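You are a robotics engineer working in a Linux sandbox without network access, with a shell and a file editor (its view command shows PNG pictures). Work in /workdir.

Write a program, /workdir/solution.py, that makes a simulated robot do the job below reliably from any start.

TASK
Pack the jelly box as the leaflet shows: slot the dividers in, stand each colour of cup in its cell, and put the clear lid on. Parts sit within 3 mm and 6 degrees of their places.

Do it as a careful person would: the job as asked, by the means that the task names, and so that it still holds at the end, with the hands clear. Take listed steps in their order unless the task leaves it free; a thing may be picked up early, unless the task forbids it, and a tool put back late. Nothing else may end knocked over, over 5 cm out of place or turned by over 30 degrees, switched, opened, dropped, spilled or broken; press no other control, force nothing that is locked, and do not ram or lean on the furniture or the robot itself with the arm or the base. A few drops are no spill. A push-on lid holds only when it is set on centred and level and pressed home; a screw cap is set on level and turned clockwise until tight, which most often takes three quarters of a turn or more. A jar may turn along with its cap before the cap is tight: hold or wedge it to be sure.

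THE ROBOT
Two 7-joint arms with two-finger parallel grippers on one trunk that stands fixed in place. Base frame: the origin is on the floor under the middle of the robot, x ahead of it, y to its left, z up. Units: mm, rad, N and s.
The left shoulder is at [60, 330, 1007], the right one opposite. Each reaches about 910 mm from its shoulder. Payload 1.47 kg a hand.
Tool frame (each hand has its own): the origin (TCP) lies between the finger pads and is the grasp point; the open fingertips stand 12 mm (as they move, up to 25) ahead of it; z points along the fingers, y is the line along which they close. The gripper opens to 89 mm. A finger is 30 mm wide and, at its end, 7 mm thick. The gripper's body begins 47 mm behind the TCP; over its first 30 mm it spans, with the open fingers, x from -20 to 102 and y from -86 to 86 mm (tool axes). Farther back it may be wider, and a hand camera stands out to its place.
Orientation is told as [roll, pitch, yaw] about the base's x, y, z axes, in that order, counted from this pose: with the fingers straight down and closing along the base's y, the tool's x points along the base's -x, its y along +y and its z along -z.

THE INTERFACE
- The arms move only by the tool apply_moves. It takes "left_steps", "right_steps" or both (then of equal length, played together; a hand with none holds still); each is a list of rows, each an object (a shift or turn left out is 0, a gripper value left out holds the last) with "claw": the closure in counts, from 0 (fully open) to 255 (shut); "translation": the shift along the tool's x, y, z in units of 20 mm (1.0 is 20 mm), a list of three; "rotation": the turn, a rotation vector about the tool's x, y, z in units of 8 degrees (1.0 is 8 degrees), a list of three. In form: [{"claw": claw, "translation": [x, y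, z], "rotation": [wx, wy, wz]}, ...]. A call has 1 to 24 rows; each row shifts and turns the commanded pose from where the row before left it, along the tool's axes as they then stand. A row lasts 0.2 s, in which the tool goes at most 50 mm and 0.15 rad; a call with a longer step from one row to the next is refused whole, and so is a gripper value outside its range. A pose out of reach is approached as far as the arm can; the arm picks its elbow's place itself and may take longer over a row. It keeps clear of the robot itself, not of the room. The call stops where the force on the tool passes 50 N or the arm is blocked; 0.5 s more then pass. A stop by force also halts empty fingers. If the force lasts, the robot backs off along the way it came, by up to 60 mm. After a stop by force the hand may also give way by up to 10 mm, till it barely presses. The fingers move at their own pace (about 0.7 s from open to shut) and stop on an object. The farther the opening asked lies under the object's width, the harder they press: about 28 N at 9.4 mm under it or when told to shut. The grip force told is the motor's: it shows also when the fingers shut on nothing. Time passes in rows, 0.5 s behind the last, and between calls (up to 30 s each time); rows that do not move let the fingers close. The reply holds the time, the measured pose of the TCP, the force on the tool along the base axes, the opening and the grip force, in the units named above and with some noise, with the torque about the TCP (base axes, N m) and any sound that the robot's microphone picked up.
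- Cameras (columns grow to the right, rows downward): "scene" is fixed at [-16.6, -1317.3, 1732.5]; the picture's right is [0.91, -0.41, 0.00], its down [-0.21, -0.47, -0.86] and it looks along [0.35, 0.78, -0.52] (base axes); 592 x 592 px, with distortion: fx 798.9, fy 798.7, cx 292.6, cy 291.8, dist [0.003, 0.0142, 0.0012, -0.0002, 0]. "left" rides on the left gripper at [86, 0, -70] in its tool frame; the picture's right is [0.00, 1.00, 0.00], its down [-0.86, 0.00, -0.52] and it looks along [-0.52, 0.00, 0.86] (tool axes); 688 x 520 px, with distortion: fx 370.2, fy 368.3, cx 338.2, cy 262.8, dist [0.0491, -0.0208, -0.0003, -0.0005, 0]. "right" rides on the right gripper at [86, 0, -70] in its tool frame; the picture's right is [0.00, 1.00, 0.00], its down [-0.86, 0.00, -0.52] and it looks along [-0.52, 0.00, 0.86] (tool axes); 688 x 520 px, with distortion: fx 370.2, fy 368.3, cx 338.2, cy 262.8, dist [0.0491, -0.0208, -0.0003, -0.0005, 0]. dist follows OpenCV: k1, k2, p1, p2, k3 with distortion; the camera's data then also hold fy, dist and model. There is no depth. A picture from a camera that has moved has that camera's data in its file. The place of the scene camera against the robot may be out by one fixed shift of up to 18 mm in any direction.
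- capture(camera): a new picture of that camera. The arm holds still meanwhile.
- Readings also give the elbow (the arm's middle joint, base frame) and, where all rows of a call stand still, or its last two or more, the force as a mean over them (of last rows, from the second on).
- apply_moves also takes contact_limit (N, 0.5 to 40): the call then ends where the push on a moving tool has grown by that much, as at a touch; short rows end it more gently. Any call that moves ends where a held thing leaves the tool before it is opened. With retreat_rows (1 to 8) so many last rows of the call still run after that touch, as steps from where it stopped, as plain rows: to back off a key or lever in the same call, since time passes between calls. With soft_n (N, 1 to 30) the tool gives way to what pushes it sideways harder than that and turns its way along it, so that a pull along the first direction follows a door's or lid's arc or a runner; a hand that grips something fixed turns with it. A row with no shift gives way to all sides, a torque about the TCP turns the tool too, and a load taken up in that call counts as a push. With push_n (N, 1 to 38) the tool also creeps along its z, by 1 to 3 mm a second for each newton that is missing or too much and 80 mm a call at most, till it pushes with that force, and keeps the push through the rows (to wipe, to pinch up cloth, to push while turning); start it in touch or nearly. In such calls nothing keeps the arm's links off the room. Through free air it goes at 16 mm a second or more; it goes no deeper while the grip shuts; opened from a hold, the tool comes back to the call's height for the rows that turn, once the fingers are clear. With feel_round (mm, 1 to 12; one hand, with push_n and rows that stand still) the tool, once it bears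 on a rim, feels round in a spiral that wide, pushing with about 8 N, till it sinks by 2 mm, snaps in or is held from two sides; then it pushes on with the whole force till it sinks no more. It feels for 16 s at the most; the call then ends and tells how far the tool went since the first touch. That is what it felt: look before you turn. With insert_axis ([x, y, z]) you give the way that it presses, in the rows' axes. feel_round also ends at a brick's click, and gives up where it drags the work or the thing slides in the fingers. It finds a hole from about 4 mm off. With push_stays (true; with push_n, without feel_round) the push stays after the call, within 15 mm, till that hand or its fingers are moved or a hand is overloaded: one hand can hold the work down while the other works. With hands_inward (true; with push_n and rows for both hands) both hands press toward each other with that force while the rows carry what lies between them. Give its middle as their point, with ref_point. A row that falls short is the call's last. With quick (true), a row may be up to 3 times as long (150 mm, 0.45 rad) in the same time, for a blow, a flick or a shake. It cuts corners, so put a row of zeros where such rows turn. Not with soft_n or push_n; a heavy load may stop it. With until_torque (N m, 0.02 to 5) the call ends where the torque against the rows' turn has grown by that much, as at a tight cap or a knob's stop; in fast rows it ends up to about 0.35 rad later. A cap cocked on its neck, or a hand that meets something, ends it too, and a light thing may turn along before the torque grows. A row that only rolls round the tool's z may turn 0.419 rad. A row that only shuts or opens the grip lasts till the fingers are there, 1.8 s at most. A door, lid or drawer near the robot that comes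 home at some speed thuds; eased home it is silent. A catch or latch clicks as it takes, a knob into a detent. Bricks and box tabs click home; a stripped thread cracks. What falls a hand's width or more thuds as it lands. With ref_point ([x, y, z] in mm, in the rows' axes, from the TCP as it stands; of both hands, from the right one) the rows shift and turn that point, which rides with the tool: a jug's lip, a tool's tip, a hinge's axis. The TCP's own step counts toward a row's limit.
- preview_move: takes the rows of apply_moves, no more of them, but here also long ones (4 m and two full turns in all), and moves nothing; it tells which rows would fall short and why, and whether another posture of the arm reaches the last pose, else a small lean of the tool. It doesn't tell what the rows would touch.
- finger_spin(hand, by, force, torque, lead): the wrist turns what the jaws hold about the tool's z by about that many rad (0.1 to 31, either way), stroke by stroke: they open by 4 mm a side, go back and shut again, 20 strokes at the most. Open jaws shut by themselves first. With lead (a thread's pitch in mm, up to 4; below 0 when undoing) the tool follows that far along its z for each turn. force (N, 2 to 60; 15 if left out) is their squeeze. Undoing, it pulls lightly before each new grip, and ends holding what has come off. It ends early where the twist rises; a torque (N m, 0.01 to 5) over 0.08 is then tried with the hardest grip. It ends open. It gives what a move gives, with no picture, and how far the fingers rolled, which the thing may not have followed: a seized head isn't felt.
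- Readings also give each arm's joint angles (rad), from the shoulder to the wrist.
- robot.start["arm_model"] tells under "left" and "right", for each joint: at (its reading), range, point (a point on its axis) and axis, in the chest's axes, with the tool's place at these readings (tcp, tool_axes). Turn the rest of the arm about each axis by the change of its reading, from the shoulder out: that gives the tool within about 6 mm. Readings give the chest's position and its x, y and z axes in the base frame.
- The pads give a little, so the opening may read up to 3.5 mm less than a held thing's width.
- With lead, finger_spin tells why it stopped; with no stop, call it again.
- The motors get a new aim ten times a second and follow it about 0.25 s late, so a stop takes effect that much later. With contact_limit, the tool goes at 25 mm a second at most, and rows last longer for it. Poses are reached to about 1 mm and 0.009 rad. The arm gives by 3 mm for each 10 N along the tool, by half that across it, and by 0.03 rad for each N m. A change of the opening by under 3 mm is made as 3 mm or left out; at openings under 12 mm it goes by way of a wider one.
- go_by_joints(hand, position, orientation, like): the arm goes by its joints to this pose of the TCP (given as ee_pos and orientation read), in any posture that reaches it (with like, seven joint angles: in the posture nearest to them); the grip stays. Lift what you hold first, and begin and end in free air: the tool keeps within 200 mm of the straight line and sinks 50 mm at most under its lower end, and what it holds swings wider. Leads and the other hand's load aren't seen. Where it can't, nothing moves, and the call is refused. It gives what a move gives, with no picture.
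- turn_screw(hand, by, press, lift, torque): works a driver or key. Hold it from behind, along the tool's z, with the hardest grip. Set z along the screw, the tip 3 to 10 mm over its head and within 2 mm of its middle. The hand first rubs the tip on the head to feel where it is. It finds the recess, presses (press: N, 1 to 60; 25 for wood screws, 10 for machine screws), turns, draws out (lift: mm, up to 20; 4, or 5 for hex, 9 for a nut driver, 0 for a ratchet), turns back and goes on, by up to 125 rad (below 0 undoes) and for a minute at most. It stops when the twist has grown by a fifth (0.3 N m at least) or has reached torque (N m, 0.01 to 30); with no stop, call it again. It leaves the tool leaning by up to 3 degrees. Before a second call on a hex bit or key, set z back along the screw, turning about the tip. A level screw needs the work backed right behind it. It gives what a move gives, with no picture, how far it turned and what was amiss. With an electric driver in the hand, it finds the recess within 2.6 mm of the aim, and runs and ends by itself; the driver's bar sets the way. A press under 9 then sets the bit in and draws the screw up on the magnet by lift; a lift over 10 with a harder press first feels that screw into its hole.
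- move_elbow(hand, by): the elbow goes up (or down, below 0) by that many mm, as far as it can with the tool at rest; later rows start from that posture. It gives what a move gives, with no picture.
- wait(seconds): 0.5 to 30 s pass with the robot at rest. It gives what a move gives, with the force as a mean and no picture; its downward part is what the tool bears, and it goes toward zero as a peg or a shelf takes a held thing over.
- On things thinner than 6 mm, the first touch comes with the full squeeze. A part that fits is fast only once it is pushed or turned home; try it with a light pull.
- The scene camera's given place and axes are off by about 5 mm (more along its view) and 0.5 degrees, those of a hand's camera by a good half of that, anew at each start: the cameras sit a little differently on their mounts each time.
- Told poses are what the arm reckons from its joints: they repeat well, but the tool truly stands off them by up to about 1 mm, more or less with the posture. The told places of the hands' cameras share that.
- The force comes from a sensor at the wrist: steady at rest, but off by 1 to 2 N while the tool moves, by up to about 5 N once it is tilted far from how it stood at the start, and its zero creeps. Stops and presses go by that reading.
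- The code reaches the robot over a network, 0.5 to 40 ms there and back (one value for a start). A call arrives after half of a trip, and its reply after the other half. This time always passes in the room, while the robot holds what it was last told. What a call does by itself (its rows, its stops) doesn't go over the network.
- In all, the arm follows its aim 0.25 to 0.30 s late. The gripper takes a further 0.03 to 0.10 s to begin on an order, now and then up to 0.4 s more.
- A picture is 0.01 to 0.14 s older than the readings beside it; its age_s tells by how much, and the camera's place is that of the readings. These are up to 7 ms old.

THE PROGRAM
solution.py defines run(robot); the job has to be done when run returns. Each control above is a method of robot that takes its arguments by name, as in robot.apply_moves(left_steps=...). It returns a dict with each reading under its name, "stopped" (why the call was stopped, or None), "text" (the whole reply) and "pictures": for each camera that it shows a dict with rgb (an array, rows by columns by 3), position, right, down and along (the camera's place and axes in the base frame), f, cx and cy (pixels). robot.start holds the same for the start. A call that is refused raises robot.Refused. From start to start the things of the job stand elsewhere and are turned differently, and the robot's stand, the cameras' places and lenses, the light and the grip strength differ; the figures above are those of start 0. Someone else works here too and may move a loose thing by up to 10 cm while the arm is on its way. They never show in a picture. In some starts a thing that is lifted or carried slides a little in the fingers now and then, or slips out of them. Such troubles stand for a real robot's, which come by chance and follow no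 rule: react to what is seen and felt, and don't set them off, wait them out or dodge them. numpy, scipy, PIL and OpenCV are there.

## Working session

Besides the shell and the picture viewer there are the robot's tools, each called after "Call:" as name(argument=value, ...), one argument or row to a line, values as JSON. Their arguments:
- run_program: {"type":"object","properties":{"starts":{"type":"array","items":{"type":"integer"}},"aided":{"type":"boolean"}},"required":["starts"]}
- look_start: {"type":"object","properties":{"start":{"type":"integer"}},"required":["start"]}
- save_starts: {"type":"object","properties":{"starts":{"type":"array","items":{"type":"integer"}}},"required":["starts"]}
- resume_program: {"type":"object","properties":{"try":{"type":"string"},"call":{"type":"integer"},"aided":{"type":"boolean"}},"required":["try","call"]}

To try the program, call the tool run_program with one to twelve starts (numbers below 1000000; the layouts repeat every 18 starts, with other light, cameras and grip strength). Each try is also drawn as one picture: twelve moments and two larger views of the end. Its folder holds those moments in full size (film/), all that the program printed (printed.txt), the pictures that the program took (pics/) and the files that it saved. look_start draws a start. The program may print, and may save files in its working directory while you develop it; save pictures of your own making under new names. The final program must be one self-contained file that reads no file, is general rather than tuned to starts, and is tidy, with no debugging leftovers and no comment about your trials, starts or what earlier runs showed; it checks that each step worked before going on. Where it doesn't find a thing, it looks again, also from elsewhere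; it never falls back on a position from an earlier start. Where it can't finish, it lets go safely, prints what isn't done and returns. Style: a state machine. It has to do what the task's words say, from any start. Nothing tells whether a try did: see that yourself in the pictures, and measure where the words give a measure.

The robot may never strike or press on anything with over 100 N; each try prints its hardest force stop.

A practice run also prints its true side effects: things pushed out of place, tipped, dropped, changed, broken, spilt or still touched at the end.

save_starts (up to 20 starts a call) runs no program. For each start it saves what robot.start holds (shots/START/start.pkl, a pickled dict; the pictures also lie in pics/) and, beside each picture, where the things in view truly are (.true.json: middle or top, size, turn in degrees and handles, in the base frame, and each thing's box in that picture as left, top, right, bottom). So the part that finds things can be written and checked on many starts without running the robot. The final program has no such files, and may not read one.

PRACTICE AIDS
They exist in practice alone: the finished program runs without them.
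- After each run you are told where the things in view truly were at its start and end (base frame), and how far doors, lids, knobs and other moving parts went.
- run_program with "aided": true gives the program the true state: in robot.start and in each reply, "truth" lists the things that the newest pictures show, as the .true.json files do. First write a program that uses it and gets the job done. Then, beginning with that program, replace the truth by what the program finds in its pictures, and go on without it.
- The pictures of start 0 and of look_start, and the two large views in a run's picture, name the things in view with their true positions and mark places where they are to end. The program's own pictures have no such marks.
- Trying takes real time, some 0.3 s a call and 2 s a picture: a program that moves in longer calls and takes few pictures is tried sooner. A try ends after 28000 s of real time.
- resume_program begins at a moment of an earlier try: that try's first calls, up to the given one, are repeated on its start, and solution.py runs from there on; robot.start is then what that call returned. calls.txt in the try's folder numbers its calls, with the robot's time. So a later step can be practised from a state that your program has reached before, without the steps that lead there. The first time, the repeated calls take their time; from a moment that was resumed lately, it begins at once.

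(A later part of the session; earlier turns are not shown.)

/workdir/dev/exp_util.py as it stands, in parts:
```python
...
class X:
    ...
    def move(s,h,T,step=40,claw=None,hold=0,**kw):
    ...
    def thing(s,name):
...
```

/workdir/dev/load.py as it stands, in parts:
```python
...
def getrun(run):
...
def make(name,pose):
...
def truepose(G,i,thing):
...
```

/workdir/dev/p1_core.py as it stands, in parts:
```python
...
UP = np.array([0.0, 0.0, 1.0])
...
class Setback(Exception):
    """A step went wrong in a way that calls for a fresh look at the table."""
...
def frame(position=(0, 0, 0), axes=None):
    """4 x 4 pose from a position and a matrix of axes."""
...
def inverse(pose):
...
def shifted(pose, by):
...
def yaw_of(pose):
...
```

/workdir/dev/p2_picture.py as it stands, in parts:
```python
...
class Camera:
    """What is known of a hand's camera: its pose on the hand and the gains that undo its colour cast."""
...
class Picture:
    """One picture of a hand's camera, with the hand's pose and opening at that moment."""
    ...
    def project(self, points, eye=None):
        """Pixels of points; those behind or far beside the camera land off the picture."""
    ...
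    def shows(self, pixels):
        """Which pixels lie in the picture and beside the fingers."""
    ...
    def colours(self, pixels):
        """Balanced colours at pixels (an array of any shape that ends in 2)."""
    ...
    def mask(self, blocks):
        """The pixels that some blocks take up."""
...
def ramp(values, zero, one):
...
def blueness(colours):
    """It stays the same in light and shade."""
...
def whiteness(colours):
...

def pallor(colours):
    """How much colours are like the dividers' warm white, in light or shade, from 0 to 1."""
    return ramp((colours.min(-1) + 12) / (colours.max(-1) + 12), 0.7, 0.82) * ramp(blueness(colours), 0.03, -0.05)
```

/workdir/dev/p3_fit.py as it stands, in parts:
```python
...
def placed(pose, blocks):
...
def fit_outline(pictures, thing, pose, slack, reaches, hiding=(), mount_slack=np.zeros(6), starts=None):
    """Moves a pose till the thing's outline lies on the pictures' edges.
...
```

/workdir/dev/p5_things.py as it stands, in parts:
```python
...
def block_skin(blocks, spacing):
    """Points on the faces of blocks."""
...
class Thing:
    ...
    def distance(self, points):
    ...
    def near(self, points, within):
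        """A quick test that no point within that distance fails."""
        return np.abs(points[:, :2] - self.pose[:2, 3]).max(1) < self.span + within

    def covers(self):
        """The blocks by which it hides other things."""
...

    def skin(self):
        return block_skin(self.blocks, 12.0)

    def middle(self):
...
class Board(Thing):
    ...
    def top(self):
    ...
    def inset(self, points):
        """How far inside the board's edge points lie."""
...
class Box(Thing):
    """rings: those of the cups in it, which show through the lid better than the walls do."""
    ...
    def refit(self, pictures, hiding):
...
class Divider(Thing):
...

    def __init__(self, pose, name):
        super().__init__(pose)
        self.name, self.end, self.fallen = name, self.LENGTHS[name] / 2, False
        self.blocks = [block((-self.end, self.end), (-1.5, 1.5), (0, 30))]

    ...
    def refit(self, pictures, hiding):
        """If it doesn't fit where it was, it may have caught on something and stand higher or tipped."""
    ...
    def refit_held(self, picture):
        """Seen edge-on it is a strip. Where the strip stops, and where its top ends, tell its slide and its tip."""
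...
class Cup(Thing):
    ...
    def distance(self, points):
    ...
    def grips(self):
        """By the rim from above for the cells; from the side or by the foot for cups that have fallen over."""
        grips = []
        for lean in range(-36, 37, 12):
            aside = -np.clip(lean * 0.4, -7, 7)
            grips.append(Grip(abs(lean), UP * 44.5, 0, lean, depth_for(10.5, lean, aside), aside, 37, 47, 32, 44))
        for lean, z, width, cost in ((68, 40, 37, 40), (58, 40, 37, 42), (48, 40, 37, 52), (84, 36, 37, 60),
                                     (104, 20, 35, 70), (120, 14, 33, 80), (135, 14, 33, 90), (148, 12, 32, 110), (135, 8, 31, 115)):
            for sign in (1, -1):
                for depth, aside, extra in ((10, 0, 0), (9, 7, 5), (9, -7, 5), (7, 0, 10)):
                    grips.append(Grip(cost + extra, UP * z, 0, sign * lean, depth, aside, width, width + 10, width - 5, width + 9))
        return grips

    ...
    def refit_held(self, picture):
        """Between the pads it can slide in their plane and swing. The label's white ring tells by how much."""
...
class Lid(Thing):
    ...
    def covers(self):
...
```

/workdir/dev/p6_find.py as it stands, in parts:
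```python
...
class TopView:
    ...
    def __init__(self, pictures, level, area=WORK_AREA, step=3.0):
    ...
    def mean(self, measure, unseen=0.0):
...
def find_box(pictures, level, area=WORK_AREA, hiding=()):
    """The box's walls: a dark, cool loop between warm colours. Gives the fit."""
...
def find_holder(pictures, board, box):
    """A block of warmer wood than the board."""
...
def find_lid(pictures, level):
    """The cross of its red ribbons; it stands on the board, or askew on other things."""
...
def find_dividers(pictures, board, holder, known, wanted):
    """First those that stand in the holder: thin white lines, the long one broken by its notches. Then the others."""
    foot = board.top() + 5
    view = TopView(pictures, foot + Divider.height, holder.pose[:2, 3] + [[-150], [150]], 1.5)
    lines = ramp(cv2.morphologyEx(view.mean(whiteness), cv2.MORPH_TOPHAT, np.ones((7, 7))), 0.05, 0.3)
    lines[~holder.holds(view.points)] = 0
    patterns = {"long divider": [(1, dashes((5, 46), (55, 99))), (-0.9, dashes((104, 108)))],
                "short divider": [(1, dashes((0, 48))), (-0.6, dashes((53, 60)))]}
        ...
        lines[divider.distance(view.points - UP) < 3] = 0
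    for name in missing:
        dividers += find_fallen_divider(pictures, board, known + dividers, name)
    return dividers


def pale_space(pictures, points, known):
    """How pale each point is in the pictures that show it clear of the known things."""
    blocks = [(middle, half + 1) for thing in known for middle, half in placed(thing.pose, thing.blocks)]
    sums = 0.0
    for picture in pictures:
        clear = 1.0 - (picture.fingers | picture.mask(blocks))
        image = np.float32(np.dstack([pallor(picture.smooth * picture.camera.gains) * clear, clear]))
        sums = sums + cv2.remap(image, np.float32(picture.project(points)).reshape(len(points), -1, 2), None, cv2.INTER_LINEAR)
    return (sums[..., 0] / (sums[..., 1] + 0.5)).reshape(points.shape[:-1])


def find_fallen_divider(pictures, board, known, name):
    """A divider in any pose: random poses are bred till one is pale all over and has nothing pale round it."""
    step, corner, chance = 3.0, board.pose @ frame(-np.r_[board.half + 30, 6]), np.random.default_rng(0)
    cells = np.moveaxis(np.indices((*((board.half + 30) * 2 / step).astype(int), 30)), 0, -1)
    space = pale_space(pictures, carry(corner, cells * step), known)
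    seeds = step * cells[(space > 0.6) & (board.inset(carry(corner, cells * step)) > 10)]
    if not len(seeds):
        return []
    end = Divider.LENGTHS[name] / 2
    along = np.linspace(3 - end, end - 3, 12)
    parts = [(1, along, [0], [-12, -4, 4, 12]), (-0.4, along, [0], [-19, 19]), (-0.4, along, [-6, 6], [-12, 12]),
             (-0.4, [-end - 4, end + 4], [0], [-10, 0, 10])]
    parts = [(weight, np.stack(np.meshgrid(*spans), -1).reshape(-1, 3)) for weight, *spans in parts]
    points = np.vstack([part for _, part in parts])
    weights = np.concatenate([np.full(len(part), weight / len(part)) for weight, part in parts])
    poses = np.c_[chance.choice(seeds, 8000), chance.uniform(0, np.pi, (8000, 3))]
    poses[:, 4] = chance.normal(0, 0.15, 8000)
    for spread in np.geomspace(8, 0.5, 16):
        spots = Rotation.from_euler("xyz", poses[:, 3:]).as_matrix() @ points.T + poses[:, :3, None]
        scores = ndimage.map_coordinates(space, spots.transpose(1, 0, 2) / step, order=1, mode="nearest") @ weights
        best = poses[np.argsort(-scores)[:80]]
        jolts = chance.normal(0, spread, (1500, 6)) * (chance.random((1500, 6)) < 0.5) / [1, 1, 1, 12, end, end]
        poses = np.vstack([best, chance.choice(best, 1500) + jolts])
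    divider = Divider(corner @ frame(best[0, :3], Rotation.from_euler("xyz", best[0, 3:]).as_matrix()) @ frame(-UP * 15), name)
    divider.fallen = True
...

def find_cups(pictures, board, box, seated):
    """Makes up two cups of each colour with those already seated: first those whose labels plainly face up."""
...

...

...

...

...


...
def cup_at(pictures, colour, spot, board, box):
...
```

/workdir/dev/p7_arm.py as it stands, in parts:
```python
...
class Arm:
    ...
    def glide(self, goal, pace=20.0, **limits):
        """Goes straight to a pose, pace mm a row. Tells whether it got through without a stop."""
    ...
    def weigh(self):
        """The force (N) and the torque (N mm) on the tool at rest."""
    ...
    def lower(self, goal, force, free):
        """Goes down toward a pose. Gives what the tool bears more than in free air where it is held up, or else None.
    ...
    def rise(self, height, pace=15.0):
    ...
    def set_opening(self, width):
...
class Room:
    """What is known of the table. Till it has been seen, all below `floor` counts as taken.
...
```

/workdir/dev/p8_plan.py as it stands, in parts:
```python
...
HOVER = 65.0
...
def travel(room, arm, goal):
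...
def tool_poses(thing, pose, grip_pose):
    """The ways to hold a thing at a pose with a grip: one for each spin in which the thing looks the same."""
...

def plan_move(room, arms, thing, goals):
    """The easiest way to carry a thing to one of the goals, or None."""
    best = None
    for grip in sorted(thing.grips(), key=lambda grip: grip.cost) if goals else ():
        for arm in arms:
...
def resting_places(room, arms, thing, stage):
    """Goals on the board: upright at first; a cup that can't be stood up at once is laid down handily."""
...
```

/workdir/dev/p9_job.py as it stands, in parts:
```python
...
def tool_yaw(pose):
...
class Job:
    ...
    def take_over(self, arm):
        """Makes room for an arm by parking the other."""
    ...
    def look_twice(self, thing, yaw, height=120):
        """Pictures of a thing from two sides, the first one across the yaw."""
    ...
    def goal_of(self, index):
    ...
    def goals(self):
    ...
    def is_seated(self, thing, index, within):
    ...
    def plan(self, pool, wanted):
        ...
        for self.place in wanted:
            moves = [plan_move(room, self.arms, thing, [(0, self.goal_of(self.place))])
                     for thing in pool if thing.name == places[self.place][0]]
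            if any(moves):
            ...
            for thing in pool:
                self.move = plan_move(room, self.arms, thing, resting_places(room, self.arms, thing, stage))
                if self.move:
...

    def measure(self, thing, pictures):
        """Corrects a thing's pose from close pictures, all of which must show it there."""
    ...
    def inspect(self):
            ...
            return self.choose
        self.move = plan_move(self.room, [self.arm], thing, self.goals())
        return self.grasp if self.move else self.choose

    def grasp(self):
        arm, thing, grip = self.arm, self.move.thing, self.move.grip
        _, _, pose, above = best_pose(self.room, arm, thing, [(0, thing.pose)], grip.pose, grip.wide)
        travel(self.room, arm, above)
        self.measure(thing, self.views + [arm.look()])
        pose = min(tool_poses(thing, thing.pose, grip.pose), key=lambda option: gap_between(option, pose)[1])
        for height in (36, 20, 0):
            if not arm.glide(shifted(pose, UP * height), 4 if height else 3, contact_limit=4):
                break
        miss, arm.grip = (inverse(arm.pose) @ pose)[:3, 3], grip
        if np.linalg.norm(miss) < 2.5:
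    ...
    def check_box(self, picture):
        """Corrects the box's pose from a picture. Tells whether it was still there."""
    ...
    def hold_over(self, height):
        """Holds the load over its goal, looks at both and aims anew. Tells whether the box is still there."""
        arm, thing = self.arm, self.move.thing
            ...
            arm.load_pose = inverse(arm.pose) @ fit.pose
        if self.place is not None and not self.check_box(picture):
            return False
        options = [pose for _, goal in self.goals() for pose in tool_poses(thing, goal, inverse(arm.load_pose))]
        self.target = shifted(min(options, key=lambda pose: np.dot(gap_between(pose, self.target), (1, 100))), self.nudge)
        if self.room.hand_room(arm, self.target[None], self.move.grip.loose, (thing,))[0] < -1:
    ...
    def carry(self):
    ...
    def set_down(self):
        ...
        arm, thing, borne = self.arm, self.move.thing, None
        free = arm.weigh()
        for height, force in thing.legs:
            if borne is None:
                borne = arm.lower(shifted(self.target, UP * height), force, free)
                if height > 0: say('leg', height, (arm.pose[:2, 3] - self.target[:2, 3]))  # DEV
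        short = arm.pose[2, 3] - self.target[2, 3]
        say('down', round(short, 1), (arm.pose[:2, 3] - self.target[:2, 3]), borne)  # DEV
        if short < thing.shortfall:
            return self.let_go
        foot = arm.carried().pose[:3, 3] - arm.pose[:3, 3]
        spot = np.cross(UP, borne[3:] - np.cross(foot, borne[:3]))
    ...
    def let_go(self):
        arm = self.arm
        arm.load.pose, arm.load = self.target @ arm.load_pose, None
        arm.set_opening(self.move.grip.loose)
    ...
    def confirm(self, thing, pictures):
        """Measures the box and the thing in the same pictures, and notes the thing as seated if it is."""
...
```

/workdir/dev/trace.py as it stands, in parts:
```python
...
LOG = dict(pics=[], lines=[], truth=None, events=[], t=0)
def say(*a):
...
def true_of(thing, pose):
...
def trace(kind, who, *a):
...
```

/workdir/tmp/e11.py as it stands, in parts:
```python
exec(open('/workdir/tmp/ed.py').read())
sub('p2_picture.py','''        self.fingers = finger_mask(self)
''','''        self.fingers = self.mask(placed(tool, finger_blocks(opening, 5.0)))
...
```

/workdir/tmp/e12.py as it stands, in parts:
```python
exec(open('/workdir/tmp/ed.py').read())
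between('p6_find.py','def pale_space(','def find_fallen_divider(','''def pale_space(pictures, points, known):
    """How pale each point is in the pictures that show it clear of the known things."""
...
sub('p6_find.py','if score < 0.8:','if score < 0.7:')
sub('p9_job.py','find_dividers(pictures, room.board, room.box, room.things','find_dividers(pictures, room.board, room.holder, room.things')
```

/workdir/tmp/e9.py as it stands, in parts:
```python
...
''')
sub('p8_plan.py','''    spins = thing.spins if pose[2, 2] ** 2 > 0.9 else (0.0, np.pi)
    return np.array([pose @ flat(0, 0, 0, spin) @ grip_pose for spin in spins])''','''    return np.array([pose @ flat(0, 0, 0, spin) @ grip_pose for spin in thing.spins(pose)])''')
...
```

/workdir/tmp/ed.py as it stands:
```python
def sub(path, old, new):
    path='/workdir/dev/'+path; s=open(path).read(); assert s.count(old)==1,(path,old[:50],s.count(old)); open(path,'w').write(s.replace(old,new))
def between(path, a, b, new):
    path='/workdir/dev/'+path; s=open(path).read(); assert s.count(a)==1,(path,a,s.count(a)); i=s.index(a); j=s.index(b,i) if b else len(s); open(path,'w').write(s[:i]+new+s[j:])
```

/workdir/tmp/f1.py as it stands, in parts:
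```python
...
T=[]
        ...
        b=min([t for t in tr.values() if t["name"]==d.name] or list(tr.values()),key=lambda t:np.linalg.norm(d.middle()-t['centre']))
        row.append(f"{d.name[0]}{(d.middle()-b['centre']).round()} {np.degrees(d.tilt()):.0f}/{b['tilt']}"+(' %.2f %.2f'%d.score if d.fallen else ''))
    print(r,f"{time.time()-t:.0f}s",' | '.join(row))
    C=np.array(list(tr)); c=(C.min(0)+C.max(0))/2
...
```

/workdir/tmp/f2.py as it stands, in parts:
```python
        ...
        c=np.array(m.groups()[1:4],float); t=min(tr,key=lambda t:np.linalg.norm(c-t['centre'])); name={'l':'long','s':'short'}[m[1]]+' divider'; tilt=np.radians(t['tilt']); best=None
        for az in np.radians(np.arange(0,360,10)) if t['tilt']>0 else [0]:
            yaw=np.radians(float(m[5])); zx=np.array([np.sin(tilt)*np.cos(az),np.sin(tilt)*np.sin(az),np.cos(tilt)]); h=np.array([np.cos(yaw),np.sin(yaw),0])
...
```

```bash
cd /workdir && cat > tmp/h0.py <<'EOF'
exec(open('/workdir/dev/load.py').read())
import os
S=[]
for d in sorted(sum((_g.glob(f'/workdir/runs/{a}*') for a in ('010','011','013')),[])):
    r=os.path.basename(d); G=getrun(r)
    for e in G['events']:
        if e['kind']=='held' and 'divider' in e['name']:
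            i=e['n']-1; t=truepose(G,i,Divider(e['before'],e['name'])); p=G['pics'][i]
            if t: S.append((r,i,e['name'],e['before'],np.array(t['centre']),t['tilt'],p['data'],p['mount'],G['cams'][p['side']][1],p['tool'],p['opening']))
pickle.dump(S,open('tmp/held.pkl','wb')); print(len(S))
EOF
cat > tmp/h1.py <<'EOF'
exec(open('/workdir/dev/load.py').read())
E=[];miss=0
for r,i,name,pose,c,tilt,data,mount,gains,tool,opening in pickle.load(open('tmp/held.pkl','rb')):
    C=Camera(mount);C.gains=gains; p=Picture({**data,'rgb':np.ascontiguousarray(cv2.imdecode(data['jpg'],1)[...,::-1])},C,tool,opening)
    d=Divider(pose,name); f=d.refit_held(p); e=(carry(f.pose,UP*15)-c)@pose[:3,0]
    if f.share<0.3: miss+=1; print('none',r,i,name[0],round(e,1),np.round(d.found,2),end=' | ')
    else:
        E.append(e)
        if abs(e)>2.2: print('BAD',r,i,name[0],round(e,1),np.round(d.found,2),end=' | ')
print();print(len(E),'rms',np.sqrt(np.mean(np.square(E))).round(2),'missed',miss)
EOF
python3 tmp/h0.py; python3 tmp/h1.py
python3 - <<'EOF'
exec(open('/workdir/tmp/ed.py').read())
between('p5_things.py',"        lanes = [picture.project(carry(self.pose, np.outer(along","        before = np.roll(",'''        spots = np.stack(np.meshgrid(side * along, np.arange(-4.5, 4.6, 0.25), [30]), -1).reshape(-1, len(along), 3)
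        lanes = np.log(picture.colours(picture.project(carry(self.pose, spots))) + 12)
        left, middle, right = lanes[:-20], ndimage.uniform_filter1d(lanes, 3, axis=0)[10:-10], lanes[20:]
        strips = np.linalg.norm(middle - np.array([left, right, (left + right) / 2]), axis=3).min(0)
        lane = np.average(np.arange(len(strips)), weights=strips[:, 100:280].mean(1) ** 4).round().astype(int)
        strip, middle = strips[max(lane - 2, 0):lane + 3].max(0), middle[lane]
''')
EOF
python3 tmp/h1.py
```

```text
126
none 010_start0 41 l 0.1 [0.4] | none 013_start1 41 l -2.6 [0.3] | none 013_start1 42 l -1.8 [0.3] | none 013_start1 43 l -1.1 [0.2] | none 013_start1 49 s -0.8 [0.4] | none 013_start1 50 s -2.6 [0.4] | BAD 013_start1 56 s -4.3 [0.8] | BAD 013_start1 57 s -3.6 [0.7] | BAD 013_start1 58 s -4.6 [0.7] | BAD 013_start1 59 s -4.0 [0.8] | BAD 013_start1 60 s -4.3 [0.7] | BAD 013_start1 61 s -4.0 [0.7] | BAD 013_start1 67 s -2.9 [0.8] | BAD 013_start1 68 s -2.6 [0.7] | BAD 013_start1 69 s -2.8 [0.7] | BAD 013_start1 70 s -2.6 [0.7] | BAD 013_start1 71 s -2.7 [0.6] | BAD 013_start1 72 s -3.3 [0.6] | BAD 013_start1 78 s -4.3 [0.7] | BAD 013_start1 79 s -4.3 [0.7] | BAD 013_start1 80 s -4.4 [0.6] | BAD 013_start1 81 s -4.6 [0.6] | BAD 013_start1 82 s -4.8 [0.6] | BAD 013_start1 83 s -4.2 [0.6] | none 013_start1 84 s -4.7 [0.5] | none 013_start14 48 s 1.0 [0.4] | BAD 013_start14 55 s 2.5 [1.2] | BAD 013_start14 56 s 2.9 [1.2] | 
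118 rms 1.65 missed 8
BAD 013_start14 55 s 2.5 [1.2] | BAD 013_start14 56 s 2.9 [1.3] | 
126 rms 0.74 missed 0
```

```bash
cd /workdir && python3 - <<'EOF'
exec(open('/workdir/tmp/ed.py').read())
# side grips only for setting things aside
sub('p5_things.py','''    def skin(self):
        return block_skin(self.blocks, 12.0)
''','''    def other_grips(self):
        """Those that serve only to move it about outside the box."""
        return []

    def skin(self):
        return block_skin(self.blocks, 12.0)
''')
sub('p5_things.py','''        """By the rim from above for the cells; from the side or by the foot for cups that have fallen over."""
''','''        """By the rim from above."""
''')
sub('p5_things.py','''aside, 37, 47, 32, 44))
''','''aside, 37, 47, 32, 44))
        return grips

    def other_grips(self):
        """From the side or by the foot, for cups that have fallen over."""
        grips = []
''')
sub('p8_plan.py','''def plan_move(room, arms, thing, goals):
    """The easiest way to carry a thing to one of the goals, or None."""
    best = None
    for grip in sorted(thing.grips(), key=lambda grip: grip.cost) if goals else ():''','''def plan_move(room, arms, thing, goals, packing):
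    """The easiest way to carry a thing to one of the goals, or None. packing: the goal is its place in the box."""
    best, grips = None, thing.grips() + ([] if packing else thing.other_grips())
    for grip in sorted(grips, key=lambda grip: grip.cost) if goals else ():''')
sub('p9_job.py','[(0, self.goal_of(self.place))])\n                     for','[(0, self.goal_of(self.place))], True)\n                     for')
sub('p9_job.py','resting_places(room, self.arms, thing, stage))','resting_places(room, self.arms, thing, stage), False)')
sub('p9_job.py','plan_move(self.room, [self.arm], thing, self.goals())','plan_move(self.room, [self.arm], thing, self.goals(), self.place is not None)')
# grasp descent
sub('p9_job.py','''        for height in (36, 20, 0):
            if not arm.glide(shifted(pose, UP * height), 4 if height else 3, contact_limit=4):
                break
''','''        free = arm.weigh()
        for height in (36, 20, 0):
            if arm.lower(shifted(pose, UP * height), 4, free) is not None:
                break
''')
EOF
grep -n "lower" dev/p9_job.py
```

```text
261:            if arm.lower(shifted(pose, UP * height), 4, free) is not None:
345:                borne = arm.lower(shifted(self.target, UP * height), force, free)
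```

```bash
cd /workdir && python3 - <<'EOF'
exec(open('/workdir/tmp/ed.py').read())
between('p9_job.py','    def measure(self, thing, pictures):','    def grasp(self):','''    def sees(self, thing, pictures):
        """Corrects a thing's pose from close pictures, if all of them show it there."""
        fit = thing.refit(pictures, self.room.covers(thing))
        trace('fit', self, thing, fit)  # DEV
        if fit.share < 0.35 or np.any(fit.hits < 0.27 * fit.seen):
            return False
        thing.pose = fit.pose
        return True

    def measure(self, thing, pictures):
        if not self.sees(thing, pictures):
            raise Setback(f"the {thing.name} is not where it was")

    def inspect(self):
        """Measures the thing from near by and plans again with what that shows."""
        room, thing = self.room, self.move.thing
        self.take_over(self.move.arm)
        self.arm.set_opening(self.move.grip.wide)
        self.views = self.look_twice(thing, yaw_of(thing.pose) if not isinstance(thing, Cup) or thing.tilt() > 0.3
                                     else tool_yaw(self.arm.pose) + np.pi / 2)
        if isinstance(thing, Cup) and not self.sees(thing, self.views):
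            score, cup = cup_at(self.views, thing.colour, thing.middle(), room.board, room.box)
            say('refound', score, np.degrees(cup.tilt()))  # DEV
            if score > 0.5:
                thing.pose = cup.pose
        self.measure(thing, self.views)
        if self.place is not None and self.is_seated(thing, self.place, 5.0) and self.confirm(thing, self.views):
            return self.choose
        self.move = plan_move(room, [self.arm], thing, self.goals(), self.place is not None)
        return self.grasp if self.move else self.choose

''')
sub('p9_job.py','''"""Holds the load over its goal, looks''','''"""Holds the load over its place, looks''')
sub('p9_job.py','''        if self.place is not None and not self.check_box(picture):
            return False
        options = [pose for _, goal in self.goals() for pose in tool_poses(thing, goal, inverse(arm.load_pose))]
''','''        if not self.check_box(picture):
            return False
        options = tool_poses(thing, self.goal_of(self.place), inverse(arm.load_pose))
''')
sub('p9_job.py','''        travel(self.room, arm, above)
        return self.align if''','''        travel(self.room, arm, above)
        if self.place is None:
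            return self.set_down
        return self.align if''')
sub('p9_job.py','''        if short < thing.shortfall:
            return self.let_go
''','''        if short < (25 if self.place is None else thing.shortfall):
            return self.let_go
        if self.place is None:
            arm.rise(HOVER - short, 5)
            raise Setback(f"something is in the way of the {thing.name}")
''')
sub('p9_job.py','arm.load.pose, arm.load = self.target @ arm.load_pose, None','arm.load.pose, arm.load = shifted(self.target, -self.nudge) @ arm.load_pose, None')
EOF
cat > tmp/a3.py <<'EOF'
exec(open('/workdir/dev/load.py').read())
import time
for r,ns in (('013_start6',(103,127)),('013_start8',(69,))):
    G=getrun(r); w=[e for e in G['events'] if e['kind']=='world'][0]
    for n in ns:
        e=[e for e in G['events'] if e['n']==n and e['kind']=='fit'][0]; c=make(e['name'],e['before']); P=G['P'][n-2:n]; t=time.time()
        s,c=cup_at(P,c.colour,c.middle(),Board(w['board']),Box(w['box'])); f=c.refit(P,[]); LOG['truth']=G['pics'][n-1]['truth']
        print(r,n,round(s,2),f.hits,f.seen,true_of(c,f.pose),round(time.time()-t,1))
EOF
python3 tmp/a3.py
cat runs/01[013]*/log.txt | python3 -c "
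import sys,re,collections
import numpy as np
D=collections.defaultdict(list)
for l in sys.stdin:
    w=l.split()
    if len(w)>2 and w[1]=='==': st=w[2]
    m=re.match(r'\d+ fit (.*) p\d+ \[(.*?)\] \[(.*?)\] moved.*tilt (\d+)/',l)
    if m:
        h,s=np.array(m[2].split(),float),np.array(m[3].split(),float); D[(m[1].split()[-1],int(m[4])>40,st)].append(round(h.sum()/max(s.sum(),20),2))
for k,v in sorted(D.items()): print(k,len(v),[float(x) for x in sorted(v)[:7]])
"
```

```text
013_start6 103 0.6 [45 35] [80 76] err[ 1.1 -1.1 -2.8] tilt 82/84 0.2
013_start6 127 0.76 [45 60] [80 78] err[ 0.3 -0.4 -2.1] tilt 82/84 0.2
013_start8 69 0.51 [141   0] [144 144] err[15.6 50.3 -1.6] tilt 0/0 0.2
('box', False, 'align') 190 [0.33, 0.5, 0.5, 0.52, 0.55, 0.57, 0.57]
('box', False, 'carry') 179 [0.55, 0.61, 0.61, 0.61, 0.62, 0.63, 0.63]
('box', False, 'check_contents') 26 [0.11, 0.13, 0.42, 0.49, 0.49, 0.52, 0.55]
('box', False, 'inspect') 12 [0.61, 0.66, 0.66, 0.71, 0.76, 0.8, 0.85]
('box', False, 'verify') 338 [0.53, 0.56, 0.56, 0.56, 0.57, 0.58, 0.58]
('cup', False, 'check_contents') 89 [0.36, 0.53, 0.62, 0.62, 0.62, 0.63, 0.64]
('cup', False, 'grasp') 113 [0.66, 0.68, 0.68, 0.82, 0.82, 0.82, 0.84]
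('cup', False, 'inspect') 121 [0.2, 0.27, 0.47, 0.69, 0.73, 0.73, 0.73]
('cup', False, 'verify') 108 [0.68, 0.71, 0.72, 0.74, 0.76, 0.77, 0.78]
('cup', True, 'grasp') 16 [0.58, 0.61, 0.63, 0.63, 0.64, 0.65, 0.65]
('cup', True, 'inspect') 17 [0.48, 0.56, 0.6, 0.6, 0.61, 0.61, 0.62]
('divider', False, 'grasp') 57 [0.82, 0.87, 0.89, 0.89, 0.89, 0.9, 0.9]
('divider', False, 'inspect') 60 [0.81, 0.81, 0.85, 0.89, 0.89, 0.89, 0.89]
('divider', False, 'verify') 56 [0.55, 0.78, 0.8, 0.81, 0.81, 0.81, 0.82]
('lid', False, 'grasp') 11 [0.72, 0.72, 0.72, 0.72, 0.73, 0.73, 0.73]
('lid', False, 'inspect') 11 [0.68, 0.71, 0.71, 0.72, 0.73, 0.74, 0.75]
('lid', False, 'verify') 10 [0.71, 0.75, 0.75, 0.76, 0.8, 0.8, 0.81]
```

```bash
cd /workdir && for f in runs/01[013]*/log.txt; do python3 - $f <<'EOF'
import sys,re
import numpy as np
for l in open(sys.argv[1]):
    w=l.split()
    if len(w)>2 and w[1]=='==': st=w[2]
    m=re.match(r'\d+ fit (.*) p\d+ \[(.*?)\] \[(.*?)\] moved.*tilt (\d+)/',l)
    if m:
        h,s=np.array(m[2].split(),float),np.array(m[3].split(),float)
        if h.sum()/max(s.sum(),20)<0.45 and st!='inspect': print(sys.argv[1][5:-8],st,l.strip()[:140])
EOF
done
```

```text
010_start0 align 1022 fit box p180 [26] [79] moved [ 0.  -0.2 -0. ] [0.  0.  0.1] err[1.3 0.2 0.2] tilt 0/0 yaw-0.5
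011_start5 check_contents 1339 fit box p214 [125] [992] moved [ 2.  -2.9 -0. ] [ 0.   0.  -0.3] err[176.9  80.9   1.1] tilt 0/0 yaw-0.1
011_start5 check_contents 1339 fit box p214 [84] [756] moved [ 0.4  1.2 -0. ] [0.  0.  1.5] err[172.8  79.2   1.1] tilt 0/0 yaw1.7
011_start5 check_contents 1432 fit purple cup p240 [59  9] [144  47] moved [-0.2 -0.1  1.8] [0. 0. 0.] err[-1.6 -2.4  1.1] tilt 0/0
013_start8 check_contents 927 fit box p148 [66] [159] moved [-0.4 -0.5 -0. ] [0.  0.  0.1] err[ 0.3 -0.6  0.1] tilt 0/0 yaw-0.3
```

```bash
cd /workdir && python3 - <<'EOF'
exec(open('/workdir/tmp/ed.py').read())
between('p6_find.py','    for name in missing:\n        dividers += find_fallen','def find_cups','''    for name in missing:
        dividers += find_dropped_divider(pictures, board, known + dividers, name)
    return dividers


def white_spaces(pictures, points, known):
    """How much each point looks like a thin white line, and how pale, in the pictures that show it clear of known things."""
    blocks = [(middle, half + 2) for thing in known for middle, half in placed(thing.pose, thing.blocks)]
    sums = 0.0
    for picture in pictures:
        colours, clear = picture.smooth * picture.camera.gains, 1.0 - (picture.fingers | picture.mask(blocks))
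        line = white_lines(whiteness(colours)) * ramp(blueness(colours), 0.05, -0.03)
        image = np.float32(np.dstack([line * clear, pallor(colours) * clear, clear]))
        sums = sums + cv2.remap(image, np.float32(picture.project(points)).reshape(len(points), -1, 2), None, cv2.INTER_LINEAR)
    return (sums[..., :2] / (sums[..., 2:] + 1.5)).reshape(-1, 2).T.reshape(2, *points.shape[:-1])


def breed(space, seeds, parts, sway):
    """Breeds random poses till a pattern fits a space best. Gives score and pose; all lengths count in cells.

    parts: (weight, xs, ys, zs) of the pattern's lattices. sway: how freely it turns about each of its axes."""
    chance = np.random.default_rng(0)
    lattices = [np.stack(np.meshgrid(*spans), -1).reshape(-1, 3) for _, *spans in parts]
    weights = np.concatenate([np.full(len(lattice), part[0] / len(lattice)) for part, lattice in zip(parts, lattices)])
    poses = np.c_[chance.choice(seeds, 8000), chance.uniform(-1, 1, (8000, 3)) * [1.6 * (sway[0] > 0), 0.25, 1.6]]
    for spread in np.geomspace(3, 0.15, 16):
        spots = Rotation.from_euler("xyz", poses[:, 3:]).as_matrix() @ np.vstack(lattices).T + poses[:, :3, None]
        scores = ndimage.map_coordinates(space, spots.transpose(1, 0, 2), order=1, mode="nearest") @ weights
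        best = poses[np.argsort(-scores)[:80]]
        jolts = chance.normal(0, spread, (1500, 6)) * (chance.random((1500, 6)) < 0.5) * np.r_[1, 1, 1, sway]
        poses = np.vstack([best, chance.choice(best, 1500) + jolts])
    return scores.max(), frame(best[0, :3], Rotation.from_euler("xyz", best[0, 3:]).as_matrix())


def find_dropped_divider(pictures, board, known, name):
    """A divider anywhere on the board: on edge it shows as a white line in the air, lying down as a pale strip."""
    step, corner = 3.0, board.pose @ frame(-np.r_[board.half + 30, 6])
    cells = np.moveaxis(np.indices((*((board.half + 30) * 2 / step).astype(int), 30)), 0, -1)
    points = carry(corner, cells * step)
    lines, strips = white_spaces(pictures, points, known)
    lines[points[..., 2] < board.top() + 20] = 0
    end = Divider.LENGTHS[name] / 2 / step
    along, ends = np.linspace(1 - end, end - 1, 14), [-end - 1.5, end + 1.5]
    line = [(1, along, [0], [5]), (-0.6, along, [-2, 2], [5]), (-0.6, ends, [0], [5])]
    strip = [(1, along, [0], [-4, -1, 1, 4]), (-0.4, along, [0], [-6.3, 6.3]), (-0.4, along, [-2, 2], [-4, 4]),
             (-0.4, ends, [0], [-3, 0, 3])]
    for fallen, space, parts, least in ((False, lines, line, 0.4), (True, strips, strip, 0.33)):
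        seeds = cells[(space > least) & (board.inset(points) > 0)] - [0, 0, 5 * (not fallen)]
        if len(seeds):
            score, pose = breed(space, seeds, parts, (fallen / 4, 1 / end, 1 / end))
            divider = Divider(corner @ frame(pose[:3, 3] * step, pose[:3, :3]) @ frame(-UP * 15), name, fallen)
            fit = fit_outline(pictures, divider, divider.pose, (3, 3, 3, 8 * fallen, 2, 2), (5, 4, 3))
            say('dropped', name[:1], fallen, score, fit.share)  # DEV
            if score > least and fit.share > 0.55:
                return [Divider(fit.pose, name, fallen)]
    return []


''')
sub('p6_find.py','''lines = ramp(cv2.morphologyEx(view.mean(whiteness), cv2.MORPH_TOPHAT, np.ones((7, 7))), 0.05, 0.3)''','lines = white_lines(view.mean(whiteness))')
sub('p2_picture.py','''def pallor(colours):''','''def white_lines(image):
    """Where an image of whiteness has thin bright lines, from 0 to 1."""
    return ramp(cv2.morphologyEx(image, cv2.MORPH_TOPHAT, np.ones((7, 7))), 0.05, 0.3)


def pallor(colours):''')
sub('p5_things.py','def __init__(self, pose, name):','def __init__(self, pose, name, fallen=False):')
sub('p5_things.py','self.LENGTHS[name] / 2, False','self.LENGTHS[name] / 2, fallen')
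s=open('/workdir/tmp/f1.py').read()
s=s.replace("+(' %.2f %.2f'%d.score if d.fallen else ''))","+'F'*d.fallen)").replace("T=[]\n","T=[]; out=[]\ndef say(*a):\n    if a[0]=='dropped': out.append('%s%s %.2f %.2f'%(a[1],'LF'[a[2]],a[3],a[4]))\n").replace("' | '.join(row))","' | '.join(row),'\\n     ',out); out.clear()")
open('/workdir/tmp/f1.py','w').write(s)
EOF
python3 tmp/f1.py; cat tmp/end012.txt
```

```text
19 21s s[-1. -2. -3.] 7/0 
      ['lL 0.32 0.44', 'lF 0.35 0.44', 'sL 0.45 0.56', 'sL 0.36 0.44', 'sF 0.39 0.18', 'sL 0.36 0.44', 'sF 0.39 0.18']
22 18s l[-2. -1.  0.] 8/8 | s[-1. -0.  0.] 19/19 | s[-1. -0.  2.] 90/90F | s[ 1. -0.  1.] 50/127F 
      ['lL 0.69 0.87', 'sL 0.63 0.87', 'sL 0.32 0.28', 'sF 0.49 0.75', 'sL 0.31 0.37', 'sF 0.44 0.70']
24 22s l[-0. -1.  1.] 92/90F | s[-0. -0.  0.] 0/0 | s[ 1. -0.  1.] 92/90F 
      ['lL 0.38 0.48', 'lF 0.48 0.96', 'sL 0.66 0.95', 'sL 0.40 0.41', 'sF 0.50 0.88', 'sL 0.40 0.41', 'sF 0.25 0.34']
26 18s s[-0. -0.  1.] 0/0 | l[-1. -0.  2.] 93/90F | s[-0. -1.  2.] 100/80F | s[-0. -1.  1.] 43/44F 
      ['lL 0.29 0.44', 'lF 0.52 0.89', 'sL 0.39 0.60', 'sF 0.51 0.83', 'sL 0.40 0.61', 'sF 0.47 0.85']
28 19s s[-1. -1.  3.] 3/0 | s[ 1. -1. -2.] 9/14 | s[1. 0. 1.] 9/9 
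      ['lL 0.42 0.48', 'lF 0.27 0.22', 'sL 0.76 0.86', 'sL 0.74 0.93', 'sL 0.56 0.86']
31 20s s[0. 0. 3.] 108/107F | s[-1. -0.  1.] 94/90F | s[-0.  0. -1.] 90/94F 
      ['lL 0.41 0.42', 'lF 0.27 0.24', 'sL 0.48 0.48', 'sF 0.42 0.67', 'sL 0.48 0.48', 'sF 0.47 0.62', 'sL 0.48 0.48', 'sF 0.37 0.65']
33 21s l[ 0. -0.  1.] 93/90F | s[ 0. -1.  0.] 0/0 | s[ 0. -0. -0.] 0/0 | s[-0. -1.  2.] 92/90F 
      ['lL 0.39 0.53', 'lF 0.50 0.93', 'sL 0.75 0.96', 'sL 0.62 0.91', 'sL 0.37 0.73', 'sF 0.57 0.94']
35 17s l[-0. -0.  1.] 0/0 | s[-52. -55.  -4.] 1/0 | s[27. -1.  2.] 3/0 | s[41. -1.  1.] 2/0 
      ['lL 0.68 0.93', 'sL 0.47 0.81', 'sL 0.41 0.65', 'sL 0.41 0.59']
start 19: l 499 -119 795 -58; s 488 -161 809 -90; s 493 -223 801 -88; s 553 -179 797 -90;
start 22: l 655 48 802 12; s 617 -67 799 -87; s 636 -167 779 -89; s 597 -185 787 -89;
start 24: l 463 -145 787 -90; s 603 142 788 -88; s 556 -115 784 -78; s 596 -17 770 -5;
start 26: l 505 -98 787 -90; s 576 85 796 -34; s 576 14 793 -15; s 521 -195 789 -90;
start 28: l 506 97 788 -19; s 455 -8 795 -93; s 517 88 817 -99; s 496 -115 784 -92;
start 31: l 575 11 788 -90; s 557 -26 803 -52; s 547 -228 782 -63; s 565 -194 770 -80;
start 33: l 602 10 800 145; s 524 -124 787 -90; s 561 -218 801 -81; s 635 22 788 -30;
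start 35: l 728 96 788 -91; s 729 147 788 -1; s 728 96 788 -1; s 656 -174 770 -90;
```

View /workdir/tmp/m.png

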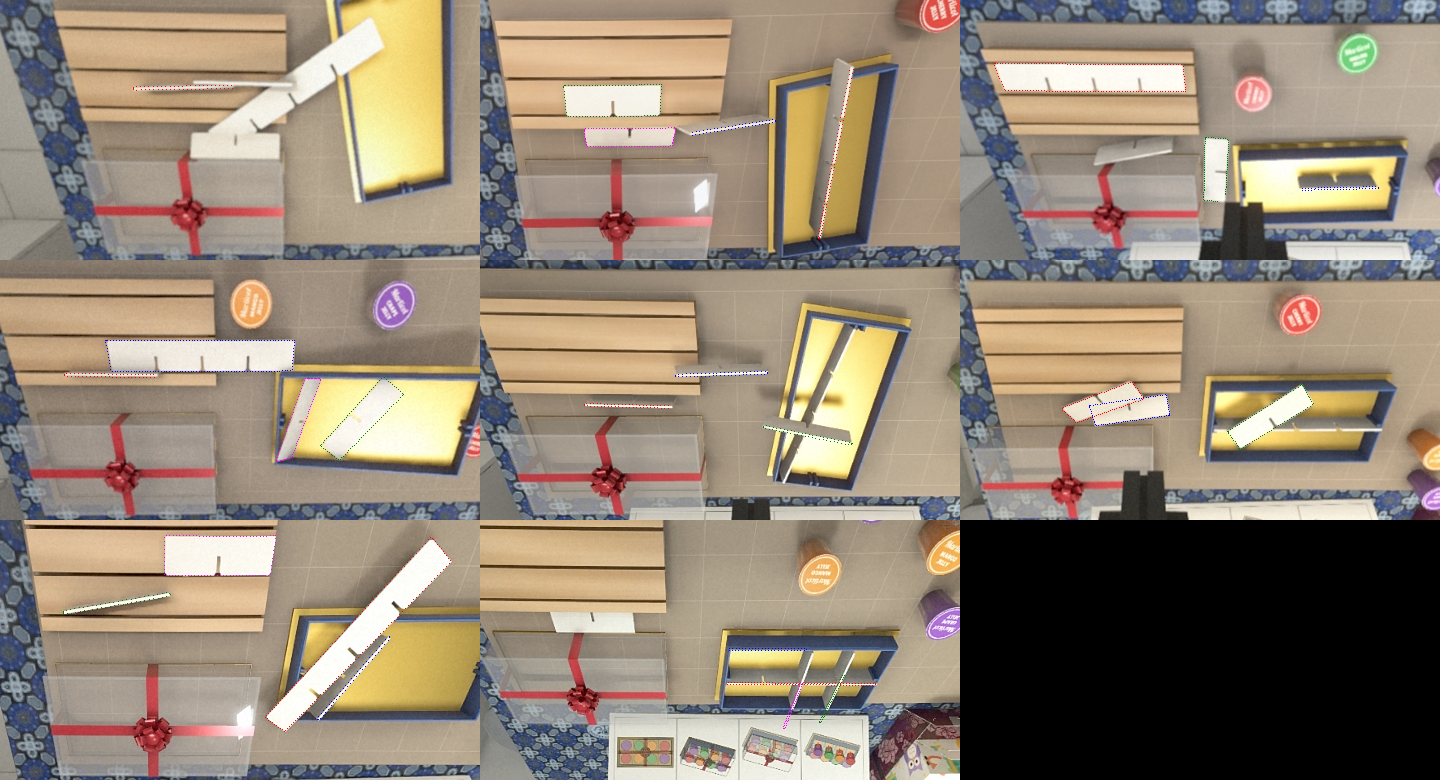

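```bash
cd /workdir && python3 - <<'EOF'
s=open('/workdir/tmp/f2.py').read()
s=s.replace("for az in np.radians(np.arange(0,360,10)) if","for az in np.radians(np.arange(0,360,10)+float(m[5])) if")
open('/workdir/tmp/f2.py','w').write(s)
EOF
python3 tmp/f2.py
cat > tmp/f4.py <<'EOF'
exec(open('/workdir/dev/load.py').read())
import time,sys
R=pickle.load(open('/workdir/tmp/drops.pkl','rb')); out=[]
def say(*a):
    if a[0]=='dropped': out.append('%s %.2f %.2f'%('LF'[a[2]],a[3],a[4]))
for r in map(int,sys.argv[1:]):
    G=getrun(f'012_start{r}'); n=len(G['pics']); P=G['P'][n-24:n]; w=[e for e in G['events'] if e['kind']=='world'][-1]
    board,box=Board(w['board']),Box(w['box']); holder=find_holder(P,board,box); lid=find_lid(P,board.top()); D=[Divider(p,n) for n,p in R[r]]
    room=Room([],0); room.board,room.box,room.holder=board,box,holder
    for d in D:
        room.things=lid+[o for o in D if o is not d]
        f=find_dropped_divider(P,room,d.name)
        print(r,d.name[0],f"{np.degrees(d.tilt()):.0f}",*out,*[f"=> {'LF'[x.fallen]} {(x.middle()-d.middle()).round()} {np.degrees(np.arccos(abs(x.pose[:3,1]@d.pose[:3,1]))):.0f}" for x in f]); out.clear()
EOF
python3 - <<'EOF'
exec(open('/workdir/tmp/ed.py').read())
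between('p6_find.py','def find_dropped_divider','def find_cups','''def find_dropped_divider(pictures, room, name):
    """A divider anywhere on the board: on edge it shows as a white line in the air, lying down as a pale strip."""
    board, step = room.board, 3.0
    corner = board.pose @ frame(-np.r_[board.half + 30, 6])
    cells = np.moveaxis(np.indices((*((board.half + 30) * 2 / step).astype(int), 30)), 0, -1)
    points = carry(corner, cells * step)
    lines, strips = white_spaces(pictures, points, room.things)
    lines[points[..., 2] < board.top() + 20] = 0
    walls = room.box.near(points.reshape(-1, 3), 0).reshape(lines.shape)
    lines[walls] *= room.box.distance(points[walls] - UP * 2) > 2
    end, found = Divider.LENGTHS[name] / 2 / step, []
    along, ends = np.linspace(1 - end, end - 1, 14), [-end - 1.5, end + 1.5]
    line = [(1, along, [0], [5]), (-0.6, along, [-2, 2], [5]), (-0.6, ends, [0], [5])]
    strip = [(1, along, [0], [-4, -1, 1, 4]), (-0.4, along, [0], [-6.3, 6.3]), (-0.4, along, [-2, 2], [-4, 4]),
             (-0.4, ends, [0], [-3, 0, 3])]
    for fallen, space, parts in ((False, lines, line), (True, strips, strip)):
        seeds = cells[(space > 0.5) & (board.inset(points) > 0)] - [0, 0, 5 * (not fallen)]
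        if len(seeds):
            score, pose = breed(space, seeds, parts, (fallen / 4, 1 / end, 1 / end))
            divider = Divider(corner @ frame(pose[:3, 3] * step, pose[:3, :3]) @ frame(-UP * 15), name, fallen)
            fit = fit_outline(pictures, divider, divider.pose, (3, 3, 3, 8 * fallen, 2, 2), (5, 4, 3), room.covers())
            say('dropped', name[:1], fallen, score, fit.share)  # DEV
            found.append((score * fit.share, Divider(fit.pose, name, fallen)))
    return [divider for score, divider in sorted(found, key=lambda pair: pair[0])[-1:] if score > 0.2]


''')
EOF
(python3 tmp/f4.py 19 22 24 26 > tmp/o1.txt & python3 tmp/f4.py 28 31 33 35 > tmp/o2.txt; wait); cat tmp/o1.txt tmp/o2.txt
```

```text
19 l 101 0.47 | 19 s 10 0.23 | 19 s 0 0.41 | 19 s 47 0.53 | 
22 l 8 0.68 | 22 s 19 0.79 | 22 s 127 0.73 | 22 s 90 0.77 | 
24 l 90 0.96 | 24 s 0 0.54 | 24 s 15 0.79 | 24 s 90 0.88 | 
26 l 90 0.9 | 26 s 80 0.77 | 26 s 44 0.64 | 26 s 0 0.43 | 
28 l 5 0.57 | 28 s 14 0.73 | 28 s 9 0.63 | 28 s 0 0.82 | 
31 l 0 0.48 | 31 s 94 0.71 | 31 s 107 0.69 | 31 s 90 0.71 | 
33 l 90 0.87 | 33 s 90 0.96 | 33 s 0 0.56 | 33 s 0 0.49 | 
35 l 0 0.65 | 35 s 0 0.47 | 35 s 0 0.47 | 35 s 90 0.7 | 
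19 l 101 L 0.25 0.41 F 0.40 0.54 => F [-1.  2. -3.] 14
19 s 10 L 0.30 0.40 F 0.30 0.17
19 s 0 L 0.43 0.74 F 0.30 0.17 => L [-1. -1. -0.] 0
19 s 47 L 0.26 0.30 F 0.35 0.25
22 l 8 L 0.69 0.87 F 0.45 0.82 => L [-2. -1.  0.] 3
22 s 19 L 0.63 0.87 F 0.32 0.54 => L [-1. -0.  0.] 3
22 s 127 L 0.31 0.34 F 0.44 0.75 => F [ 1. -0.  1.] 3
22 s 90 L 0.37 0.35 F 0.49 0.74 => F [-1. -0.  2.] 1
24 l 90 L 0.32 0.80 F 0.48 0.96 => F [ 1. -1.  1.] 2
24 s 0 L 0.66 0.95 F 0.41 0.61 => L [-0. -0. -0.] 0
24 s 15 L 0.40 0.42 F 0.24 0.13
24 s 90 L 0.34 0.46 F 0.50 0.93 => F [ 1. -0.  1.] 4
26 l 90 L 0.29 0.44 F 0.52 0.89 => F [-1. -0.  2.] 3
26 s 80 L 0.39 0.61 F 0.51 0.83 => F [-0. -1.  2.] 2
26 s 44 L 0.40 0.60 F 0.47 0.87 => F [-0. -1.  1.] 3
26 s 0 L 0.74 0.95 F 0.33 0.77 => L [-0. -1.  1.] 0
28 l 5 L 0.54 0.89 F 0.27 0.22 => L [ 2.  1. -0.] 5
28 s 14 L 0.74 0.93 F 0.37 0.73 => L [ 1. -1. -2.] 2
28 s 9 L 0.54 0.86 F 0.29 0.30 => L [1. 0. 1.] 1
28 s 0 L 0.76 0.86 F 0.31 0.11 => L [-1. -1.  3.] 1
31 l 0 L 0.40 0.45 F 0.27 0.35
31 s 94 L 0.26 0.36 F 0.34 0.69 => F [-0.  0. -1.] 7
31 s 107 L 0.31 0.48 F 0.47 0.66 => F [-0.  1.  3.] 0
31 s 90 L 0.29 0.46 F 0.47 0.87 => F [-1. -0.  2.] 7
33 l 90 L 0.26 0.45 F 0.52 0.93 => F [ 0. -0.  1.] 3
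33 s 90 L 0.35 0.44 F 0.57 0.94 => F [ 1. -1.  2.] 1
33 s 0 L 0.62 0.91 F 0.26 0.27 => L [ 0. -0. -0.] 0
33 s 0 L 0.75 0.96 F 0.35 0.71 => L [ 0. -1.  0.] 0
35 l 0 L 0.65 0.90 F 0.31 0.54 => L [ 0.  3. -0.] 0
35 s 0 L 0.53 0.82 F 0.30 0.24 => L [-52. -99.  -5.] 90
35 s 0 L 0.50 0.82 F 0.28 0.19 => L [-51. -49.  -5.] 90
35 s 90 L 0.53 0.81 F 0.61 0.96 => F [-1.  0.  3.] 6
```

```bash
cd /workdir && python3 - <<'EOF'
exec(open('/workdir/tmp/ed.py').read())
sub('p6_find.py','''white_spaces(pictures, points, room.things)
    lines[points[..., 2] < board.top() + 20] = 0
    walls = room.box.near(points.reshape(-1, 3), 0).reshape(lines.shape)
    lines[walls] *= room.box.distance(points[walls] - UP * 2) > 2
''','''spaces = white_spaces(pictures, points, [thing for thing in room.things if isinstance(thing, Divider)])
    lines[points[..., 2] < board.top() + 20] = 0
    for solid in (room.box, *room.things):
        near = solid.near(points, 0)
        lines[near] *= solid.distance(points[near] - UP) > 2
    room.spaces = lines, strips, corner  # DEV
''')
sub('p5_things.py','np.abs(points[:, :2] - self.pose[:2, 3]).max(1)','np.abs(points[..., :2] - self.pose[:2, 3]).max(-1)')
s=open('/workdir/tmp/f4.py').read()
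s=s.replace("Box(w['box']);","Box(find_box(P,w['box'][2,3]).pose);").replace("        print(r,d.name[0]","        L,S,c=room.spaces; q=carry(inverse(c)@d.pose,[[x,0,30] for x in np.linspace(3-d.end,d.end-3,14)])/3; out.append('true %.2f'%ndimage.map_coordinates(L,q.T,order=1).mean())\n        print(r,d.name[0]")
open('/workdir/tmp/f4.py','w').write(s)
EOF
(python3 tmp/f4.py 19 22 24 26 > tmp/o1.txt & python3 tmp/f4.py 28 31 33 35 > tmp/o2.txt; wait); cat tmp/o1.txt tmp/o2.txt
```

```text
19 l 101 L 0.25 0.40 F 0.40 0.53 true 0.04 => F [-1.  2. -3.] 14
19 s 10 L 0.33 0.34 F 0.31 0.59 true 0.20
19 s 0 L 0.42 0.74 F 0.31 0.60 true 0.34 => L [-1. -1. -0.] 0
19 s 47 L 0.30 0.38 F 0.37 0.57 true 0.00 => F [-1.  0.  0.] 2
22 l 8 L 0.69 0.87 F 0.45 0.82 true 0.59 => L [-2. -1.  0.] 3
22 s 19 L 0.69 0.87 F 0.33 0.56 true 0.66 => L [-1. -0.  1.] 4
22 s 127 L 0.28 0.77 F 0.44 0.75 true 0.00 => F [ 1. -0.  1.] 3
22 s 90 L 0.37 0.35 F 0.49 0.73 true 0.01 => F [-1. -0.  2.] 2
24 l 90 L 0.32 0.80 F 0.48 0.96 true 0.00 => F [ 1. -1.  1.] 2
24 s 0 L 0.66 0.95 F 0.41 0.65 true 0.61 => L [-0. -0. -0.] 0
24 s 15 L 0.45 0.82 F 0.36 0.74 true 0.43 => L [ 4. -0. -0.] 15
24 s 90 L 0.35 0.47 F 0.47 0.93 true 0.00 => F [ 1. -0.  1.] 4
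26 l 90 L 0.29 0.44 F 0.52 0.89 true 0.00 => F [-1. -0.  2.] 3
26 s 80 L 0.40 0.61 F 0.51 0.82 true 0.04 => F [-0. -1.  2.] 2
26 s 44 L 0.40 0.60 F 0.47 0.87 true 0.21 => F [-0. -1.  1.] 3
26 s 0 L 0.74 0.95 F 0.30 0.62 true 0.73 => L [-0. -1.  1.] 0
28 l 5 L 0.53 0.89 F 0.33 0.69 true 0.55 => L [ 1.  1. -0.] 5
28 s 14 L 0.74 0.93 F 0.37 0.74 true 0.68 => L [ 1. -1. -2.] 2
28 s 9 L 0.54 0.86 F 0.33 0.52 true 0.53 => L [1. 0. 1.] 0
28 s 0 L 0.76 0.86 F 0.32 0.76 true 0.70 => L [-1. -1.  3.] 1
31 l 0 L 0.40 0.42 F 0.27 0.38 true 0.36
31 s 94 L 0.27 0.37 F 0.32 0.22 true 0.03
31 s 107 L 0.31 0.48 F 0.48 0.67 true 0.00 => F [-0.  1.  3.] 1
31 s 90 L 0.30 0.57 F 0.48 0.87 true 0.00 => F [-1. -0.  2.] 7
33 l 90 L 0.26 0.44 F 0.51 0.93 true 0.05 => F [ 0. -0.  1.] 3
33 s 90 L 0.33 0.37 F 0.57 0.94 true 0.00 => F [ 1. -1.  2.] 1
33 s 0 L 0.62 0.91 F 0.35 0.74 true 0.63 => L [ 0. -0. -0.] 0
33 s 0 L 0.75 0.96 F 0.35 0.69 true 0.75 => L [ 0. -1.  0.] 0
35 l 0 L 0.65 0.90 F 0.37 0.51 true 0.56 => L [ 0.  4. -0.] 0
35 s 0 L 0.53 0.82 F 0.31 0.63 true 0.55 => L [-52. -99.  -5.] 90
35 s 0 L 0.41 0.58 F 0.31 0.63 true 0.52 => L [41. -1.  1.] 1
35 s 90 L 0.54 0.82 F 0.61 0.97 true 0.00 => F [-1.  0.  3.] 3
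```

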